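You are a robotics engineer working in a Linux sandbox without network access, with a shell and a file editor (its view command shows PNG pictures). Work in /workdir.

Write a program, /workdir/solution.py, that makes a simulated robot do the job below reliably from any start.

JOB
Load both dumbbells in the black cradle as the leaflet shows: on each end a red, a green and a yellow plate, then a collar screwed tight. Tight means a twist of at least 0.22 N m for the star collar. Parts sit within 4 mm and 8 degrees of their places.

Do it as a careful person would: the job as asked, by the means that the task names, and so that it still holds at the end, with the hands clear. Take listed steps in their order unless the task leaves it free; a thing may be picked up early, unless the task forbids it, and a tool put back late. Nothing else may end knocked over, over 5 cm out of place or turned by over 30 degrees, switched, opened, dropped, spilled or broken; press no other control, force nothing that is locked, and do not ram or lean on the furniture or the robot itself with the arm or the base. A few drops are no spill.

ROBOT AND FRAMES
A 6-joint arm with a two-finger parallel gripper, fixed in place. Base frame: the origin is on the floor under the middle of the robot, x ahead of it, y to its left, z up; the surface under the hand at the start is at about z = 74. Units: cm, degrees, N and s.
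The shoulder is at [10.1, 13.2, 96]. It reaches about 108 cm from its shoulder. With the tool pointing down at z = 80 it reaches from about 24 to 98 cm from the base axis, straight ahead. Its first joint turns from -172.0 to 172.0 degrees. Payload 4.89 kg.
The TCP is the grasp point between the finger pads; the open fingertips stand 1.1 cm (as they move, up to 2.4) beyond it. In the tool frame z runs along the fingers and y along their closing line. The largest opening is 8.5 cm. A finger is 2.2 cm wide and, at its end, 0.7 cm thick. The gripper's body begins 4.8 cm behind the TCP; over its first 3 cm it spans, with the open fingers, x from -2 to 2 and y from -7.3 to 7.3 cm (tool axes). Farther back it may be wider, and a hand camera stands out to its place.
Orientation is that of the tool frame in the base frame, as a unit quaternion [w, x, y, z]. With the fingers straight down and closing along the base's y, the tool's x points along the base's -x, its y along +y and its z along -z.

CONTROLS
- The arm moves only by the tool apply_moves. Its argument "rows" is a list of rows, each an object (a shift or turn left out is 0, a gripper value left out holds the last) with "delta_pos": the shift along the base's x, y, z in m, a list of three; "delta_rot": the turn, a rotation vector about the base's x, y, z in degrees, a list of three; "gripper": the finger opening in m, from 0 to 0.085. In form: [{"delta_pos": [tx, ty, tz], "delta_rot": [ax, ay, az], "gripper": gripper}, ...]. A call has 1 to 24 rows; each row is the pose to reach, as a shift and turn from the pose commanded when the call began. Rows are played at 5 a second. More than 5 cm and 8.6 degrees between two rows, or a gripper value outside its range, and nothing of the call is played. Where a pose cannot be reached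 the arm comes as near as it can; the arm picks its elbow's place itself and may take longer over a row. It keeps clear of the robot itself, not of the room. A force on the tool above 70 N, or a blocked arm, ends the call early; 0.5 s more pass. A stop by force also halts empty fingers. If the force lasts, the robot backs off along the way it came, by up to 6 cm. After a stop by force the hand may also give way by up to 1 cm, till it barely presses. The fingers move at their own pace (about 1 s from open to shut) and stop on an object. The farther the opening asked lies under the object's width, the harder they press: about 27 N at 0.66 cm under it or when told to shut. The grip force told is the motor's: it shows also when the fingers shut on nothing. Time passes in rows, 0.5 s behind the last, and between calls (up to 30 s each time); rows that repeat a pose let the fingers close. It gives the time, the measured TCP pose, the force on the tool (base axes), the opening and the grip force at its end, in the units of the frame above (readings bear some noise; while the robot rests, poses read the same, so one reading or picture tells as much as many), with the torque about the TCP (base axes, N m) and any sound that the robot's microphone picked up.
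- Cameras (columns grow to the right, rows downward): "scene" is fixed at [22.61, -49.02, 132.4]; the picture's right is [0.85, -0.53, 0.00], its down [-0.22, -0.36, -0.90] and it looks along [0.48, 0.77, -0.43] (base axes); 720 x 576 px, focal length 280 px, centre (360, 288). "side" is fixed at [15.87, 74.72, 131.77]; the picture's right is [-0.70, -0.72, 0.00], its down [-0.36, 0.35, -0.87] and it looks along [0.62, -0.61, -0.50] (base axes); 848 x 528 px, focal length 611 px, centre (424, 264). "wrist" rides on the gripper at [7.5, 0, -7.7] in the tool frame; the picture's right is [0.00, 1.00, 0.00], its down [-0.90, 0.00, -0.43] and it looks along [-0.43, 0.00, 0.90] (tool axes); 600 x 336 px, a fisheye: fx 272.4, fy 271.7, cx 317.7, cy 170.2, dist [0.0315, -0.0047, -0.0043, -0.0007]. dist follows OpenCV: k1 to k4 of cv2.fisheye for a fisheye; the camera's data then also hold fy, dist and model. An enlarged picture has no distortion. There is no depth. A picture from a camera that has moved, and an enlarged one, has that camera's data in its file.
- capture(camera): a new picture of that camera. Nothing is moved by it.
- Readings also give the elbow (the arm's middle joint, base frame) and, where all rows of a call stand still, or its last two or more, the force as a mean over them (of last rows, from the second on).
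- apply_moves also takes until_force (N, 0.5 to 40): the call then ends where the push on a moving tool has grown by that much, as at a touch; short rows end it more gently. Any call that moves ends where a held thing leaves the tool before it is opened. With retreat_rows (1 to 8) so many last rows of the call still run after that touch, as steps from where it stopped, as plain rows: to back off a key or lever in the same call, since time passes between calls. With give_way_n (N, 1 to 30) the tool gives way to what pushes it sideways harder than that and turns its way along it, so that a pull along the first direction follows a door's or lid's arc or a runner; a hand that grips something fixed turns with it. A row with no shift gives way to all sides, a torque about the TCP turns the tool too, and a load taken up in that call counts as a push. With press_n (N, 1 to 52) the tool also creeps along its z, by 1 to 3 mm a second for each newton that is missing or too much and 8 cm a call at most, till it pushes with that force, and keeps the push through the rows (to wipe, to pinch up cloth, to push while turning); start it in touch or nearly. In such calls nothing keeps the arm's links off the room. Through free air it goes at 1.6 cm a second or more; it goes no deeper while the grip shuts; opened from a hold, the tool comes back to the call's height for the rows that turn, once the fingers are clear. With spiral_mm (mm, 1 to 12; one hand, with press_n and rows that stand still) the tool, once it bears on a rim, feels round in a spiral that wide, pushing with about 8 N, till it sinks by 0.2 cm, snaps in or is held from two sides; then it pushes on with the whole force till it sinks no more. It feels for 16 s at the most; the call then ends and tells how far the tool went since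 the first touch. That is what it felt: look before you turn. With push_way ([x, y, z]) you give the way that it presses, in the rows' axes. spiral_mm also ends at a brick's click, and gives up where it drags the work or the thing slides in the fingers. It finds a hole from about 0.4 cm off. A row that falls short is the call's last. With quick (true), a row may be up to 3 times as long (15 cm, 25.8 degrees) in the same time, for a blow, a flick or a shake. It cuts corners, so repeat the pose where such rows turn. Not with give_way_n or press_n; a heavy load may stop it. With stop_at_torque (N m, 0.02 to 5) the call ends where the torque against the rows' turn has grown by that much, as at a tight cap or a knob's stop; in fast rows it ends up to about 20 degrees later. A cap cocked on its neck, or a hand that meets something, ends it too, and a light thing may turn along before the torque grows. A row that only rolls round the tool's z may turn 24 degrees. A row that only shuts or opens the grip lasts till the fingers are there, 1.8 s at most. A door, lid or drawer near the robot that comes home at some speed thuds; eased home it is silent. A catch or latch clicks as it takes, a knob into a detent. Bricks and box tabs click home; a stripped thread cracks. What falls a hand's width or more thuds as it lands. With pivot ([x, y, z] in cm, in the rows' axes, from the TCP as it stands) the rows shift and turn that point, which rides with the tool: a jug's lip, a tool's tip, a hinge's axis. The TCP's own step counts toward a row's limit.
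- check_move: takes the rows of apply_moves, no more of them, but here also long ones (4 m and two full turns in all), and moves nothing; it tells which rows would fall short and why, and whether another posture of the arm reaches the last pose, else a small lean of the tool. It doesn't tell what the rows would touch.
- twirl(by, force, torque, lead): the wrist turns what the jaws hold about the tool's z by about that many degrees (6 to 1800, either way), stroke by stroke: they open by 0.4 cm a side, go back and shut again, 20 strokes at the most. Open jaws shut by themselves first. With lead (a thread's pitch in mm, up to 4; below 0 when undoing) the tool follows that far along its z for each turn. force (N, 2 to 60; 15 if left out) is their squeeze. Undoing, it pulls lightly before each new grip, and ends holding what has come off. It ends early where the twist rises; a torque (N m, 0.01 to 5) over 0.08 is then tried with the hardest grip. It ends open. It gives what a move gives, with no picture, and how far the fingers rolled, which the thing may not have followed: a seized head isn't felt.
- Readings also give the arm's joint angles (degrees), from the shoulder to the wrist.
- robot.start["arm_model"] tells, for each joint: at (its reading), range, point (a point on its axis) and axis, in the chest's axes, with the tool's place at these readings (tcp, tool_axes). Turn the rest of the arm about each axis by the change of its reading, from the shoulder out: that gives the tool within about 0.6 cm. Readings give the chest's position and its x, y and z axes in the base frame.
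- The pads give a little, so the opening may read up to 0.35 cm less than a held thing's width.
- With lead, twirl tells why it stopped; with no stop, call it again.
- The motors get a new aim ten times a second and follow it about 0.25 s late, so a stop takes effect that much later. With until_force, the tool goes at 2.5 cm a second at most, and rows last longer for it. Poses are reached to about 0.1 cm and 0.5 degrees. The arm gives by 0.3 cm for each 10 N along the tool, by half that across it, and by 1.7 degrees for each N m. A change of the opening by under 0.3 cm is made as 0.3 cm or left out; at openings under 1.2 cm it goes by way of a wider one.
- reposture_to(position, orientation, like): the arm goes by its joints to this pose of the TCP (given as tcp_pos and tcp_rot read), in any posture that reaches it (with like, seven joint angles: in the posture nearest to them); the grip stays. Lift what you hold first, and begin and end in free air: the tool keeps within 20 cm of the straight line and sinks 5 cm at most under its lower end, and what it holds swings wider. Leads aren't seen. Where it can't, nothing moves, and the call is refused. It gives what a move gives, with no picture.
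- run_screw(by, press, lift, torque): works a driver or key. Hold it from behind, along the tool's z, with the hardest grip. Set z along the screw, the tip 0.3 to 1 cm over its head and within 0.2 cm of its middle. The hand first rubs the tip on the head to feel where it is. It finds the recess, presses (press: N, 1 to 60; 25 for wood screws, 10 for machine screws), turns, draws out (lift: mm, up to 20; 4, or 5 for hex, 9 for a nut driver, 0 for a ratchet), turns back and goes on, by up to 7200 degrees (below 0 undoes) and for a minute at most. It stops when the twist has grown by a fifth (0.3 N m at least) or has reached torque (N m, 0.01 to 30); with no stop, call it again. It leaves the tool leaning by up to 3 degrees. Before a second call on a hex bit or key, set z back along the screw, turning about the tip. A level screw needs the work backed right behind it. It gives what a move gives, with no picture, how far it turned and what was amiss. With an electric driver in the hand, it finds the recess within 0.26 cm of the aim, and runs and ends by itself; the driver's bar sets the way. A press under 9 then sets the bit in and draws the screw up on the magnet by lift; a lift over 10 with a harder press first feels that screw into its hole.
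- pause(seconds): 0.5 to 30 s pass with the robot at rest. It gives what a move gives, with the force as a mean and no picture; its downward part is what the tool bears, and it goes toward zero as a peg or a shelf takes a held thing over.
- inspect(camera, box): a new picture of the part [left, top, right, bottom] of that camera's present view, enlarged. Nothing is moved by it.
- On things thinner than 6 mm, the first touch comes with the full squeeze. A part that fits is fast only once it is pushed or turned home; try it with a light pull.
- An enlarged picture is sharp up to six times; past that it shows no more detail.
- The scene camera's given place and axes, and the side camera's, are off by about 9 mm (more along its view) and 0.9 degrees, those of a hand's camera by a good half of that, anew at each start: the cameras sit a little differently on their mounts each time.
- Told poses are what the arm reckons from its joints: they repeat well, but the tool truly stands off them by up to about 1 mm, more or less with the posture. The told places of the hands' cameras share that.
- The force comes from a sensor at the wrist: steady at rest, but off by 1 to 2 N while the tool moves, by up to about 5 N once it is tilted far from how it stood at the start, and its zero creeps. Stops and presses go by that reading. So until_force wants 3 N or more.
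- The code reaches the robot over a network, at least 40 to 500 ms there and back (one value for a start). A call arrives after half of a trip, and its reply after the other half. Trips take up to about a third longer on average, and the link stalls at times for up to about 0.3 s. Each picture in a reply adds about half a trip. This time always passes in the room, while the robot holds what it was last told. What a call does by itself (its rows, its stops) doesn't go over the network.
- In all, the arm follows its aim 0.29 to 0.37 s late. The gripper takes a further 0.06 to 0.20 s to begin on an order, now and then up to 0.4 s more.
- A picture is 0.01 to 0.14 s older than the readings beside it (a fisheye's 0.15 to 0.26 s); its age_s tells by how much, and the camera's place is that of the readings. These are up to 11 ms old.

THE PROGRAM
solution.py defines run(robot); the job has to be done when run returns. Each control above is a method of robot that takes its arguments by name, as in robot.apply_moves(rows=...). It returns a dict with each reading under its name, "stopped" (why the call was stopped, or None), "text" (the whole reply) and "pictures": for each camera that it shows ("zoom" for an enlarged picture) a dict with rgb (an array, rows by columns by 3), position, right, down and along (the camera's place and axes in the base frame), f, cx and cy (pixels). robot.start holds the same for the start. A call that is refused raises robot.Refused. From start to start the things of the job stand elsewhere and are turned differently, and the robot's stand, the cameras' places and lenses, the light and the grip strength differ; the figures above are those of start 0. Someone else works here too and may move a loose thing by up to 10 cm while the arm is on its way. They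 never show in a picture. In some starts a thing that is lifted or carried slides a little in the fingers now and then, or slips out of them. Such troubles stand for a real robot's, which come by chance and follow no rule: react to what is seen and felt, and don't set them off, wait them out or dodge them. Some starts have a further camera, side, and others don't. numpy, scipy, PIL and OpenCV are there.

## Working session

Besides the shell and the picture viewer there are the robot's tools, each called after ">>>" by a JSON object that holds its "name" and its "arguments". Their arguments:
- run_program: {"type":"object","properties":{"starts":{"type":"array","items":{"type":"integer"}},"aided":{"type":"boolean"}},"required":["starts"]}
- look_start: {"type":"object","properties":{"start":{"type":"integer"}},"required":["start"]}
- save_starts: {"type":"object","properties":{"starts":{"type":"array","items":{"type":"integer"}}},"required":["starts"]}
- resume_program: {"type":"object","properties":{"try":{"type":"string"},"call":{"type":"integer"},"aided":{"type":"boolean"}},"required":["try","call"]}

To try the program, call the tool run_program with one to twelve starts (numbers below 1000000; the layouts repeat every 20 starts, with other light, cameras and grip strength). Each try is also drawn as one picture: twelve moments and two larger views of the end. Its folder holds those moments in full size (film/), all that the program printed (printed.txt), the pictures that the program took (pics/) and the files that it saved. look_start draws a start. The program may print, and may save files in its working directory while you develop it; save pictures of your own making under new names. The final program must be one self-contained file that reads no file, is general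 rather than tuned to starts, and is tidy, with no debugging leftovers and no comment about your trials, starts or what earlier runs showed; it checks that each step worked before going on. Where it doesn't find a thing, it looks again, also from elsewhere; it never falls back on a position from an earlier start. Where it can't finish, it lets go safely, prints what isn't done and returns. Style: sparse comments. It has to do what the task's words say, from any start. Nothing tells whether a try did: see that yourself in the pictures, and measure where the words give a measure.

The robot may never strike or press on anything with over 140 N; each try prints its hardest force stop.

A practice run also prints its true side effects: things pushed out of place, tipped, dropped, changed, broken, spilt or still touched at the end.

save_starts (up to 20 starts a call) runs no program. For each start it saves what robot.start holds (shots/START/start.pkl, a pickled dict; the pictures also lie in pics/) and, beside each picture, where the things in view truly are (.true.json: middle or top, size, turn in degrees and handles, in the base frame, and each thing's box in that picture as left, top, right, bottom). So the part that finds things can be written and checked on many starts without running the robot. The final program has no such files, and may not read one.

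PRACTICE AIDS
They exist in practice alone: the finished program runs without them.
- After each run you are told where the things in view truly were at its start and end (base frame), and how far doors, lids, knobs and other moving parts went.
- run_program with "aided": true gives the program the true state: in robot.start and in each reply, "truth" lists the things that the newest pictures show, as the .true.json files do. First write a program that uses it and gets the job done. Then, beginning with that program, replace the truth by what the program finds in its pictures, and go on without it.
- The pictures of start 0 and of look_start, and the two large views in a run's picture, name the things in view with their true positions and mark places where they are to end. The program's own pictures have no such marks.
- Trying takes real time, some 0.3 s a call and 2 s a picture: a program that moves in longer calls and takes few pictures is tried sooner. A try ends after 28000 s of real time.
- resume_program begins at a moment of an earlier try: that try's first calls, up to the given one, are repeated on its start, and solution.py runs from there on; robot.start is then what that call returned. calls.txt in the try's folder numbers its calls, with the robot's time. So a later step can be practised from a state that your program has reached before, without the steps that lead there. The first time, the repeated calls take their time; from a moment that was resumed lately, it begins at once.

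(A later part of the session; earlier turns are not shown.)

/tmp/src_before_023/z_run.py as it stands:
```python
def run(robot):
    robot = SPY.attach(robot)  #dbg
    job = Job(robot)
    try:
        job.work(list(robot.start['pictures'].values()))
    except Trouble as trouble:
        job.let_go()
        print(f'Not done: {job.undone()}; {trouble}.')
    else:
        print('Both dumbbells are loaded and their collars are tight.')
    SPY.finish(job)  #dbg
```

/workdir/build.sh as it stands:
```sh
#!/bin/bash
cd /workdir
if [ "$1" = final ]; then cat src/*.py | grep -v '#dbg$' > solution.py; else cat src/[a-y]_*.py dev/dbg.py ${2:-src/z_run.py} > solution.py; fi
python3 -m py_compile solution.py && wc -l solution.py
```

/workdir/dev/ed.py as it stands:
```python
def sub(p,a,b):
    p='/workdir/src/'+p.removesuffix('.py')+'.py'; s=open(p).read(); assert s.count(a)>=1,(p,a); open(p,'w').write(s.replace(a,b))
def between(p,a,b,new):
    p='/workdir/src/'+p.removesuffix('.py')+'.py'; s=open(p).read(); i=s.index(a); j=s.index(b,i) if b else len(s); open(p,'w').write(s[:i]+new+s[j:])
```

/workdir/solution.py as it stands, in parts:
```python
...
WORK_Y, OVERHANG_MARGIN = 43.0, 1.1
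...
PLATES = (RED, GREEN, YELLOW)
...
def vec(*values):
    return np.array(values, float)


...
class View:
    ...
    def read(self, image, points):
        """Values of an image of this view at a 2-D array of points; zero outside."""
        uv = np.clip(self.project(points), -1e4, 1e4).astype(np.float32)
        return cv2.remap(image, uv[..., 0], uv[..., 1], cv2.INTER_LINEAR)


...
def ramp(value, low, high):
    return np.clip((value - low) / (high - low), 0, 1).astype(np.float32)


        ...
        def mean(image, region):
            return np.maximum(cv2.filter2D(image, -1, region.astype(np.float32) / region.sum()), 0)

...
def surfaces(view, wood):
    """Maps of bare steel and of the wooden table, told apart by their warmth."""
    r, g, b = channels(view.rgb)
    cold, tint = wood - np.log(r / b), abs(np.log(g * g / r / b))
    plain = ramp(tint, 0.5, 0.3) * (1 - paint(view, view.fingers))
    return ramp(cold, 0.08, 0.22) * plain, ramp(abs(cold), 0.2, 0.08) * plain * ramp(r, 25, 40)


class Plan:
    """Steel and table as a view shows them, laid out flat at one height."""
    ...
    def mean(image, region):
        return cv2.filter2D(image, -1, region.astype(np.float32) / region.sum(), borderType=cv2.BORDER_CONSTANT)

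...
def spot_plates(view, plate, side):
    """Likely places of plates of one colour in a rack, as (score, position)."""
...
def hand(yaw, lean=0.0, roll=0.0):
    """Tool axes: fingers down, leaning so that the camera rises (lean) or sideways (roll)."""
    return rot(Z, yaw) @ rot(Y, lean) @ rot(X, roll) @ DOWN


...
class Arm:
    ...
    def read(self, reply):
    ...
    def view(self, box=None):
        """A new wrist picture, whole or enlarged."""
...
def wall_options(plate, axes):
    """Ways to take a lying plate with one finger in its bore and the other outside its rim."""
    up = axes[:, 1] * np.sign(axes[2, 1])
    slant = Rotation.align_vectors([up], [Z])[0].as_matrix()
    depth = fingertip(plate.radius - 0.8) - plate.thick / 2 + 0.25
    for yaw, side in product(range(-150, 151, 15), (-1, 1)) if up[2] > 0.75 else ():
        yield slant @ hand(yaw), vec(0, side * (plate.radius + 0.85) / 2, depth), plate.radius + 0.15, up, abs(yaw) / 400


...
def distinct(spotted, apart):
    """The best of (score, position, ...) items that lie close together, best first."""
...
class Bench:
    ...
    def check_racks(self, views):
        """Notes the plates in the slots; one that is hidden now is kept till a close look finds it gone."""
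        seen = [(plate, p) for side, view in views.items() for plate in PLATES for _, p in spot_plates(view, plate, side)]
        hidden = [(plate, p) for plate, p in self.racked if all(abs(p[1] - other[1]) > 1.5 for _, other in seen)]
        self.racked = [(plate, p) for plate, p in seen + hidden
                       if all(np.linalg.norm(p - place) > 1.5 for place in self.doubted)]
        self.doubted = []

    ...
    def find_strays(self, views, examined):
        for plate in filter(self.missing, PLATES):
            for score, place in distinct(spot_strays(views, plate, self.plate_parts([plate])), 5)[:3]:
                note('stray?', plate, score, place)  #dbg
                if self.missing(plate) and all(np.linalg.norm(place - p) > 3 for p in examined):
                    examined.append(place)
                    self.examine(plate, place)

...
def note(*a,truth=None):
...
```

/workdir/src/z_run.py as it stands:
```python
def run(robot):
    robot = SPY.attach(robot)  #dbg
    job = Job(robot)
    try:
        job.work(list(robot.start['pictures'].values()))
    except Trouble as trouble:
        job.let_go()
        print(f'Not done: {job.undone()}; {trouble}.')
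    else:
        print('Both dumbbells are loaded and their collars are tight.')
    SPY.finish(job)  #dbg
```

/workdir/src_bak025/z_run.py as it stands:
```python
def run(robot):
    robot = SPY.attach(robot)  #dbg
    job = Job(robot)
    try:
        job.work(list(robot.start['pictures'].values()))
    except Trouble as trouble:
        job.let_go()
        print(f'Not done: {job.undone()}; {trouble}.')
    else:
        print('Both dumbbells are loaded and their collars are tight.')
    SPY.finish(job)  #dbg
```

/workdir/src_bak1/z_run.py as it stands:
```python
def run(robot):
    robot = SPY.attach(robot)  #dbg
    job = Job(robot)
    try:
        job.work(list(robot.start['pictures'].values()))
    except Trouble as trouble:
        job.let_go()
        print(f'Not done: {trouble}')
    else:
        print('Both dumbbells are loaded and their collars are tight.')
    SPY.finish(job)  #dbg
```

```bash
cd /workdir; cat src/c_fit.py; sed -n 1,132p src/d_find.py; sed -n 157,260p src/d_find.py
```

```text
# ---------------------------------------------------------------- shapes and outline fitting

def box(centre, size):
    corners = np.array([[i, j, k] for i in (-.5, .5) for j in (-.5, .5) for k in (-.5, .5)])
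    return corners * size + centre


def lathe(profile, count=40):
    """Corners of a convex body round the y axis, from (y, radius) pairs."""
    angles = np.arange(count) * 2 * np.pi / count
    return np.concatenate([np.c_[r * np.cos(angles), np.full(count, y), r * np.sin(angles)] for y, r in profile])


def cradle_parts():
    parts = [box((0, 0, 0.365), (22.97, 12.98, 0.33))]
    for x in (-BAR_X, BAR_X):
        for y in (-4.9, 4.9):
            parts.append(box((x, y, 4.2), (2.68, 1.48, 7.3)))
            section = ((0, 7.83), (2.68, 7.83), (2.68, 10.78), (2.23, 10.78), (0, 8.55))
            parts += [np.array([(x + side * a, y + b, z) for a, z in section for b in (-0.78, 0.78)])
                      for side in (-1, 1)]
    return parts


def plate_part(plate, count=72):
    r, t, edge = plate.radius, plate.thick / 2, 0.2
    return lathe([(-t, r - edge), (edge - t, r), (t - edge, r), (t, r - edge)], count)


def bar_parts():
    rod = lathe([(-BAR_HALF, 1.05), (0.2 - BAR_HALF, 1.25), (BAR_HALF - 0.2, 1.25), (BAR_HALF, 1.05)], 24)
    flanges = [lathe([(side * 6.0, 2.42), (side * FLANGE_D, 2.42)], 6) for side in (-1, 1)]
    return [rod, lathe([(-6, 1.4), (6, 1.4)], 24), *flanges]


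def bar_shine():
    """The part of a bar that looks like steel from above; its flanks mirror the table."""
    rod = lathe([(-BAR_HALF, 0.7), (0.2 - BAR_HALF, 0.92), (BAR_HALF - 0.2, 0.92), (BAR_HALF, 0.7)], 16)
    flanges = [box((0, side * 6.4, 1.55), (2.5, 0.8, 1.1)) for side in (-1, 1)]
    return [rod, lathe([(-6, 1.17), (6, 1.17)], 16), *flanges]


def collar_part():
    return lathe([(-COLLAR_H / 2, COLLAR_TIPS / 2), (COLLAR_H / 2, COLLAR_TIPS / 2)], 12)


def collar_marks():
    """Short strokes along the rings and knobs of the upper face of a collar that lies round the z axis."""
    def arc(radius, z, angles):
        ends = np.radians(np.array(angles)[:, None] + (-1, 1))
        return np.dstack([radius * np.cos(ends), radius * np.sin(ends), z + 0 * ends])

    knob = arc(0.62, 0.5, range(-80, 81, 20)) + 2.22 * X
    rings = [arc(2.06, 0.88, range(0, 360, 12)), arc(1.38, 0.85, range(0, 360, 10))]
    return np.concatenate(rings + [knob @ rot(Z, 60 * k).T for k in range(6)])


def finger_parts(opening):
    """Both fingers in the tool frame, a little oversize."""
    w, tip = opening / 2, fingertip(opening)
    pad = box((0, w + 0.4, tip - 1.9), (2.4, 1.0, 4.0))
    link = np.r_[box((0, w + 1.7, tip - 4.4), (3.0, 3.4, 2.4)), box((0, 3.7, -7.5), (4.2, 6.4, 2))]
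    return [part * (1, side, 1) for part in (pad, link) for side in (-1, 1)]


def paint(view, parts):
    mask = np.zeros((view.h, view.w), np.uint8)
    for part in parts:
        corners = np.round(np.clip(view.project(part), -1e4, 1e4) * 16).astype(np.int32)
        cv2.fillConvexPoly(mask, cv2.convexHull(corners), 1, shift=4)
    return mask


def outline(view, parts, cover=(), gap=5.0):
    """Points on the free outline of convex parts: each as two corners and a share, with its normal."""
    corners = np.concatenate(parts)
    uv = view.project(corners).astype(np.float32)
    rows, first = [], 0
    for part in parts:
        a = first + cv2.convexHull(uv[first:first + len(part)], returnPoints=False)[:, 0]
        b = np.roll(a, -1)
        side = uv[b] - uv[a]
        length = np.linalg.norm(side, axis=1) + 1e-9
        normal = np.c_[side[:, 1], -side[:, 0]] / length[:, None]
        normal *= np.sign(((uv[a] - uv[a].mean(0)) * normal).sum(1))[:, None]
        walked = np.r_[0, np.cumsum(length)]
        at = np.arange(gap / 2, min(walked[-1], 6000), gap)
        k = np.searchsorted(walked, at, 'right') - 1
        rows.append((a[k], b[k], (at - walked[k]) / length[k], normal[k]))
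        first += len(part)
    a, b, share, normal = map(np.concatenate, zip(*rows))
    points = view.project(corners[a] + (corners[b] - corners[a]) * share[:, None])
    free, taken = view.inside(points, 4), paint(view, [*parts, *cover])
    for step in (1.6, 4.5):
        u, v = np.clip(np.round(points + normal * step).astype(int), 0, [view.w - 1, view.h - 1]).T
        free &= taken[v, u] == 0
    return a[free], b[free], share[free], normal[free], points[free]


def find_edges(image, points, normals, reach):
    """Offset and height of the strongest rise along each normal."""
    steps = np.arange(-reach - 1, reach + 1.01, 0.5)
    across = normals[:, ::-1] * (-1, 1)
    profile = 0
    for shift in (-1.5, 0, 1.5):
        uv = ((points + shift * across)[:, None] + normals[:, None] * steps[:, None]).astype(np.float32)
        profile = profile + cv2.remap(image, uv[..., 0], uv[..., 1], cv2.INTER_LINEAR, None, cv2.BORDER_REPLICATE) / 3
    rise, steps, i = profile[:, 4:] - profile[:, :-4], steps[2:-2], np.arange(len(points))
    k = np.argmax(rise * np.exp(-0.5 * (steps / reach) ** 2), 1)
    for _ in range(2):
        k = np.clip(k, 1, len(steps) - 2)
        k = k + (rise[i, k + 1] > rise[i, k]) - (rise[i, k - 1] > rise[i, k]).astype(int)
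    k = np.clip(k, 1, len(steps) - 2)
    before, peak, after = rise[i, k - 1], rise[i, k], rise[i, k + 1]
    return steps[k] + np.clip(0.25 * (before - after) / np.minimum(before - 2 * peak + after, -1e-6), -.5, .5), peak


def fit_outline(shape, start, spread, views, images, reaches, floor, cover=()):
    """Fits shape(x) to edges that rise outward in the images; gives x and the share of outline found."""
    start, spread = np.array(start, float), np.array(spread, float)
    x, found = start.copy(), 0.0
    for reach in reaches:
        parts, seen = shape(x), []
        for view, image in zip(views, images):
            a, b, share, normals, points = outline(view, parts, [*view.fingers, *cover])
            if len(a):
                offset, height = find_edges(image, points, normals, reach)
                seen.append((view, a, b, share[:, None], normals, points + normals * offset[:, None], height))
        if not seen:
            return x, 0.0

        def misses(values):
            corners = np.concatenate(shape(values))
            return np.concatenate([((view.project(corners[a] * (1 - t) + corners[b] * t) - edge) * n).sum(1)
                                   for view, a, b, t, n, edge, _ in seen])

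        trust = ramp(np.concatenate([s[-1] for s in seen]), 0.5 * floor, 1.5 * floor)
        miss, step = misses(x), np.zeros(len(x))
        J = np.stack([(misses(x + nudge) - miss) / 1e-3 for nudge in np.eye(len(x)) * 1e-3], 1)
        for _ in range(8):
            weight = 0.1 * trust / (1 + ((miss + J @ step) / (0.15 * reach + 0.3)) ** 2)
            step = -np.linalg.solve(J.T @ (J * weight[:, None]) + np.diag(spread ** -2),
                                    J.T @ (weight * miss) + (x - start) / spread ** 2)
        x = x + step
        found = float((trust * (abs(miss + J @ step) < 1.5)).mean())
    return x, found


def search(score, start, spread, rounds=6, count=400):
    """Random search that narrows in on the best of score(candidates); gives that one and its score."""
    random, mean, scatter = np.random.default_rng(0), np.array(start, float), np.diag(np.square(spread, dtype=float))
    for _ in range(rounds):
        tried = np.r_[[mean], random.multivariate_normal(mean, scatter, count)]
        scores = score(tried)
        best = tried[np.argsort(-scores)[:count // 20]]
        mean, scatter = best.mean(0), 0.25 * scatter + np.cov(best.T)
    return tried[scores.argmax()], float(scores.max())


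def edge_field(image, blur):
    """Direction of the edges, whatever their sign and colour, as a vector of twice their angle."""
    gy, gx = np.gradient(np.sqrt(channels(image, blur)) * blur, axis=(1, 2))
    xx, yy, xy = (gx * gx).sum(0), (gy * gy).sum(0), (gx * gy).sum(0)
    return np.dstack([xx - yy, 2 * xy]) / (xx + yy + 0.04)[..., None]


def placed(parts, p, R=np.eye(3)):
    return [part @ R.T + p for part in parts]


def brightness(view):
    value = channels(view.rgb, 0.6).mean(0)
    return value / np.percentile(value, 80)


# ---------------------------------------------------------------- finding things

def rough_cradle(view):
    """Shift and turn of the cradle's dark base in a view from above."""
    span = np.arange(-24, 24.01, 0.25)
    image = np.minimum(view.read(brightness(view), grid(span, span, 0.6)), 1)
    best = -np.inf, None
    for yaw in np.arange(-12.0, 12.1):
        x, y, _ = (grid(span[32:-32], span[32:-32], 0) @ rot(Z, yaw)).transpose(2, 0, 1)
        edge = np.maximum(abs(x) - 11.5, abs(y) - 6.5)
        template = (abs(edge - 0.6) < 0.6).astype(np.float32) - (abs(edge + 0.6) < 0.6)
        score = cv2.matchTemplate(image, template, cv2.TM_CCOEFF_NORMED)
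        i, j = np.unravel_index(score.argmax(), score.shape)
        best = max(best, (score[i, j], (span[i + 64], span[j + 64], 0.0, yaw)))
    return best


def calibrate(views, eye, reaches):
    """Pose of the cradle and mounting error of the wrist camera, from views of the cradle all round."""
    parts, images = cradle_parts(), [brightness(view) for view in views]

    def shape(x):
        for view in views:
            view.mount(x[4:])
        return placed(parts, x[:3], rot(Z, x[3]))

    spread = [3, 3, 0.15, 3, 0.6, 0.6, 1.2, 0.6, 0.6, 0.6]
    x, found = fit_outline(shape, [0, 0, 0, 0, *eye], spread, views, images, reaches, 0.12)
    return x[:3], x[3], x[4:], found


def warmth(view):
    r, _, b = channels(view.rgb)
    return np.log(r / b)


def table_warmth(view):
    points = grid(np.arange(-24, 0, 0.5), np.arange(-40, 40, 0.5), 0)
    values = view.read(warmth(view), points)[view.inside(view.project(points), 5)]
    return float(np.percentile(values, 60)) + 0.01


def surfaces(view, wood):
    """Maps of bare steel and of the wooden table, told apart by their warmth."""
    r, g, b = channels(view.rgb)
    cold, tint = wood - np.log(r / b), abs(np.log(g * g / r / b))
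    plain = ramp(tint, 0.5, 0.3) * (1 - paint(view, view.fingers))
    return ramp(cold, 0.08, 0.22) * plain, ramp(abs(cold), 0.2, 0.08) * plain * ramp(r, 25, 40)


class Plan:
    """Steel and table as a view shows them, laid out flat at one height."""
    cell = 0.25
    xs, ys = np.arange(-42, 36, cell), np.arange(-58, 58, cell)

    def __init__(self, view, wood, z):
        self.steel, self.table = (view.read(m, grid(self.xs, self.ys, z)) for m in surfaces(view, wood))

    def patch(self, half):
        span = np.arange(-half, half + 0.01, self.cell)
        return grid(span, span, 0)

    @staticmethod
    def mean(image, region):
        return cv2.filter2D(image, -1, region.astype(np.float32) / region.sum(), borderType=cv2.BORDER_CONSTANT)

    def peaks(self, score, least, apart):
        tops = (score >= least) & (score == ndimage.maximum_filter(score, int(apart / self.cell)))
        return [(score[i, j], i, j) for i, j in np.argwhere(tops)]


def spot_collars(view, wood):
    """Collars that lie on the table, as (score, position, yaw): two rings of edges with wood round them."""
    cell = 0.125
    xs, ys, span = np.arange(-30, 30, cell), np.arange(-50, 50, cell), np.arange(-4, 4.01, cell)
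    cells = grid(xs, ys, COLLAR_H)
    a, b = edge_field(view.read(view.rgb, cells), 1.0).transpose(2, 0, 1)
    x, y, _ = grid(span, span, 0).transpose(2, 0, 1)
    r, angle = np.hypot(x, y), np.arctan2(x, y)
    score = ramp(Plan.mean(view.read(surfaces(view, wood)[1], cells), abs(r - 3.6) < 0.4), 0.3, 0.6) * (abs(ys) < WORK_Y)
    for radius in (1.38, 2.06):
        ring = (abs(r - radius) < 0.13) / (abs(r - radius) < 0.13).sum()
        along = cv2.filter2D(a, -1, ring * np.cos(2 * angle)) + cv2.filter2D(b, -1, ring * np.sin(2 * angle))
        score = score * along.clip(0)
    tops = np.argwhere((score > 0.03) & (score == ndimage.maximum_filter(score, 33)))
    tops = sorted(tops, key=lambda top: -score[tuple(top)])[:6]
    fits = [fit_collar(view, vec(xs[i], ys[j], COLLAR_H / 2)) for i, j in tops]
    return [(found, p, yaw) for p, yaw, found in fits if found > 0.38 and abs(p[1]) < WORK_Y]


def spot_bars(view, wood):
    """Likely bars lying on the table, as (score, position, yaw)."""
    plan, yaws, scores = Plan(view, wood, BAR_LYING_Z), np.arange(-90, 90, 4.0), []
    for yaw in yaws:
        x, y, _ = abs(plan.patch(15) @ rot(Z, yaw)).transpose(2, 0, 1)
        score = plan.mean(plan.steel, (x < 0.9) & (y < 12.5)) ** 2
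        for side in (-1, 1):
            across = side * (plan.patch(15) @ rot(Z, yaw))[..., 0]
            score *= np.sqrt(plan.mean(plan.table, (across > 1.9) & (across < 3.2) & (y < 12.5)).clip(0))
        scores.append(score * (1 - 0.3 * plan.mean(plan.steel, (x < 0.9) & (y > 13.3) & (y < 14.8))))
    best, which = np.max(scores, 0), np.argmax(scores, 0)
    return [(s, vec(plan.xs[i], plan.ys[j], BAR_LYING_Z), yaws[which[i, j]]) for s, i, j in plan.peaks(best, 0.6, 14)]


def fit_lying(view, wood, parts, p, yaw, reaches, cover=()):
    """Position, yaw and share found of a steel part on the table."""
    def shape(x):
        return placed(parts, (x[0], x[1], p[2]), rot(Z, x[2]))

    image = ramp(warmth(view), wood - 0.4, wood + 0.03)
    x, found = fit_outline(shape, [p[0], p[1], yaw], [1, 1, 15], [view], [image], reaches, 0.15, cover)
    return vec(x[0], x[1], p[2]), x[2], found


def fit_collar(view, p, R=np.eye(3), spread=(0.4, 0.4, 20)):
    """Centre and turn of a collar whose axis is R's z, and how well its marks lie along edges."""
    marks, free, x = collar_marks(), 1 - paint(view, view.fingers), np.zeros(3)
    scale = 10 * np.linalg.norm(view.project(p + 0.1 * view.axes[0]) - view.project(p))

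    def score(tried):
        turns = Rotation.from_rotvec(tried[:, 2:] * Z, degrees=True).as_matrix()
        strokes = (np.einsum('nij,mkj->nmki', turns, marks) + tried[:, None, None] * (1, 1, 0)) @ R.T + p
        du, dv = np.diff(view.project(strokes), axis=2)[:, :, 0].transpose(2, 0, 1)
        a, b = view.read(field, strokes.mean(2)).transpose(2, 0, 1)
        return ((a * (dv * dv - du * du) - 2 * b * du * dv) / (du * du + dv * dv + 1e-12)).mean(1)

    for blur, share in ((0.15, 1), (0.06, 0.25)):
        field = edge_field(view.rgb, max(0.8, blur * scale)) * free[..., None]
        x, found = search(score, x, share * np.array(spread), 5, 200)
    return p + R @ (x * (1, 1, 0)), x[2], found


def fit_plate(views, plate, p, R, spread, reaches, cover=()):
    """Centre, axes and share found of a plate whose axis is near R's y."""
    body, images = plate_part(plate), [-plate_shade(view, plate) for view in views]

    def axes(x):
        return R @ rot(X, x[3]) @ rot(Z, x[4])

    x, found = fit_outline(lambda x: placed([body], x[:3], axes(x)), [*p, 0, 0], spread, views, images, reaches,
                           0.15, cover)
    return x[:3], axes(x), found


def unexplained(view, plate, known):
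    """Where a view shows a plate's colour, but for the plates that are known."""
    taken = cv2.dilate(paint(view, known), np.ones((5, 5), np.uint8))
    return colour_map(view.rgb, plate.colour) * (1 - taken)


def spot_strays(views, plate, known):
    """Places where the views agree on a patch of a plate's colour that no known plate accounts for."""
    xs, ys, heights, scores = np.arange(-28, 26, 0.5), np.arange(-54, 50, 0.5), (1, 3.5, 6), []
    images = [unexplained(view, plate, known) for view in views]
    for z in heights:
        cells = grid(xs, ys, z)
        votes = [np.sqrt(cv2.blur(view.read(image, cells), (9, 9)).clip(0)) for view, image in zip(views, images)]
        scores.append(np.sort(votes, 0)[-3:].mean(0))
    best, which = np.max(scores, 0), np.argmax(scores, 0)
    tops = np.argwhere((best > 0.25) & (best == ndimage.maximum_filter(best, 13)))
    return [(best[i, j], vec(xs[i], ys[j], heights[which[i, j]])) for i, j in tops if ys[j] > -WORK_Y]


def pose_stray(views, plate, place, known, others):
    """Rough centre and axes of a plate near a place: the pose whose rays cover most colour and least else."""
    origins, rays, weights = [], [], []
    for view in views:
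        image = unexplained(view, plate, known)
        weight = image - (1 - image) * (1 - paint(view, [*known, *others, *view.fingers])) * 0.6
        across = view.axes[:2]
        points = grid(*[np.arange(-10, 10.1, 0.5)] * 2, 0)[..., :2] @ across + place
        seen = view.read(weight.astype(np.float32), points).ravel()
        way = points.reshape(-1, 3)[abs(seen) > 0.05] - view.place
        rays.append(way / np.linalg.norm(way, axis=1)[:, None])
        origins.append(np.tile(view.place, (len(way), 1)))
        weights.append(seen[abs(seen) > 0.05])
    origins, rays, weights = (np.concatenate(a).astype(np.float32) for a in (origins, rays, weights))

    def score(tried):
        centre = tried[:, :3].astype(np.float32)
        axis = (tried[:, 3:] / np.linalg.norm(tried[:, 3:], axis=1)[:, None]).astype(np.float32)
        height, slope = axis @ origins.T - (axis * centre).sum(1)[:, None], axis @ rays.T + 1e-6
        ahead = (origins * rays).sum(1) - centre @ rays.T
        apart = (origins ** 2).sum(1) - 2 * centre @ origins.T + (centre ** 2).sum(1)[:, None]
        half = plate.thick / 2 / abs(slope)
        t = np.clip((height * slope - ahead) / (1.001 - slope ** 2), -height / slope - half, -height / slope + half)
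        inside = apart + 2 * t * ahead + t * t - (height + t * slope) ** 2 < plate.radius ** 2
        lowest = centre[:, 2] - plate.radius * np.hypot(*axis[:, :2].T) - plate.thick / 2 * abs(axis[:, 2])
        return inside @ weights + 100 * np.minimum(lowest + 0.2, 0)

    axes = [unit(vec(i, j, k)) for i in (-1, 0, 1) for j in (-1, 0, 1) for k in (0, 1) if (k, j, i) > (0, 0, 0)]
    x, _ = max((search(score, [*place, *axis], [1.5, 1.5, 1.5, 0.25, 0.25, 0.25], 7, 120) for axis in axes),
               key=lambda result: result[1])
    return x[:3], Rotation.align_vectors([x[3:]], [Y])[0].as_matrix()


def plate_shade(view, plate):
    r, g, b = np.log(channels(view.rgb))
    if plate.colour == 'red':
        return ramp(r - g, 0.15, 1.1)
    if plate.colour == 'green':
        return ramp(g - r, -0.05, 0.7)
    return ramp(g - b, 0.2, 1.2) * ramp(g - r, -0.7, -0.4)


def find_leaflet(view, wood):
    """Middle of the foot of the leaflet's board behind the cradle, and its yaw."""
    plan, best = Plan(view, wood, 0), (-1, None, None)
    allowed = (plan.xs[:, None] > 11) & (abs(plan.ys) < 20)
    for yaw in np.arange(-30, 31, 2.0):
        x, y, _ = (plan.patch(21) @ rot(Z, yaw)).transpose(2, 0, 1)
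        front, board = ((side * x > 0.1) & (side * x < 1.3) & (abs(y) < 21) for side in (-1, 1))
        score = (plan.mean(plan.table, front) - plan.mean(plan.table, board)) * allowed
        i, j = np.unravel_index(score.argmax(), score.shape)
        if score[i, j] > best[0]:
            best = score[i, j], vec(plan.xs[i], plan.ys[j], 0), yaw
    return best


def find_table_edge(view, wood):
    """The table's front edge, as its x at y = 0 and its slope."""
    xs, ys = np.arange(-32, -14, 0.05), np.arange(-36, 20, 1.0)
    table = ndimage.uniform_filter1d(view.read(surfaces(view, wood)[1], grid(xs, ys, 0)), 21, 0)
    edge = xs[(table > 0.5).argmax(0)] + 0.15
    slope, x, *_ = stats.theilslopes(edge, ys, method='joint')
    return x, slope
```

```bash
cd /workdir; ./build.sh final; awk 'length>120{print FILENAME":"FNR": "length}' solution.py; cat > dev/lint.py <<'E'
import ast,sys,collections
src=open('/workdir/solution.py').read(); T=ast.parse(src)
loads=collections.Counter(n.id for n in ast.walk(T) if isinstance(n,ast.Name) and isinstance(n.ctx,ast.Load))
attrs=collections.Counter(n.attr for n in ast.walk(T) if isinstance(n,ast.Attribute) and isinstance(n.ctx,ast.Load))
for n in T.body:
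    if isinstance(n,(ast.Import,ast.ImportFrom)):
        for a in n.names:
            if not loads[a.asname or a.name]: print('import',a.name)
    elif isinstance(n,ast.Assign):
        for t in ast.walk(n):
            if isinstance(t,ast.Name) and isinstance(t.ctx,ast.Store) and not loads[t.id]: print('const',t.id)
    elif isinstance(n,(ast.FunctionDef,ast.ClassDef)) and not loads[n.name]: print('def',n.name)
for c in ast.walk(T):
    if isinstance(c,ast.ClassDef):
        for f in c.body:
            if isinstance(f,ast.FunctionDef) and not attrs[f.name] and not f.name.startswith('__'): print('method',c.name,f.name)
    if isinstance(c,ast.Attribute) and isinstance(c.ctx,ast.Store) and not attrs[c.attr]: print('attr',c.attr)
    if isinstance(c,ast.FunctionDef):
        L={n.id for n in ast.walk(c) if isinstance(n,ast.Name) and isinstance(n.ctx,ast.Load)}
        S={n.id for n in ast.walk(c) if isinstance(n,ast.Name) and isinstance(n.ctx,ast.Store)}|{a.arg for a in c.args.args}
        if S-L-{'_','self'}: print('local',c.name,S-L-{'_','self'})
import builtins
defined={n.id for n in ast.walk(T) if isinstance(n,ast.Name) and isinstance(n.ctx,ast.Store)}|{n.name for n in ast.walk(T) if isinstance(n,(ast.FunctionDef,ast.ClassDef))}|{a.arg for n in ast.walk(T) if isinstance(n,ast.arguments) for a in n.args+n.kwonlyargs+[x for x in (n.vararg,n.kwarg) if x]}|{a.asname or a.name for n in ast.walk(T) if isinstance(n,(ast.Import,ast.ImportFrom)) for a in n.names}|{n.name for n in ast.walk(T) if isinstance(n,ast.ExceptHandler)}
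print('undefined',set(loads)-defined-set(dir(builtins)))
E
python3 dev/lint.py
```

```text
1911 solution.py
solution.py:447: 121
solution.py:1034: 121
solution.py:1144: 122
def run
local find_strays {'score'}
undefined set()
```

```bash
cd /workdir; python3 - <<'E'
exec(open('/workdir/dev/ed.py').read())
sub('d_find',"""    score = ramp(Plan.mean(view.read(surfaces(view, wood)[1], cells), abs(r - 3.6) < 0.4), 0.3, 0.6) * (abs(ys) < WORK_Y)
""","""    table = view.read(surfaces(view, wood)[1], cells)
    score = ramp(Plan.mean(table, abs(r - 3.6) < 0.4), 0.3, 0.6) * (abs(ys) < WORK_Y)
""")
sub('f_room',"""        yield slant @ hand(yaw), vec(0, side * (plate.radius + 0.85) / 2, depth), plate.radius + 0.15, up, abs(yaw) / 400
""","""        hold = vec(0, side * (plate.radius + 0.85) / 2, depth)
        yield slant @ hand(yaw), hold, plate.radius + 0.15, up, abs(yaw) / 400
""")
sub('g_bench',"""        seen = [(plate, p) for side, view in views.items() for plate in PLATES for _, p in spot_plates(view, plate, side)]
""","""        seen = [(plate, p) for side, plate in product(views, PLATES) for _, p in spot_plates(views[side], plate, side)]
""")
sub('g_bench',"for score, place in distinct(spot_strays","for _, place in distinct(spot_strays")
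sub('g_bench',"note('stray?', plate, score, place)","note('stray?', plate, _, place)")
E
./build.sh final; awk 'length>120{print FILENAME":"FNR": "length}' solution.py; python3 dev/lint.py; ./build.sh
```

```text
1913 solution.py
def run
undefined set()
1997 solution.py
```

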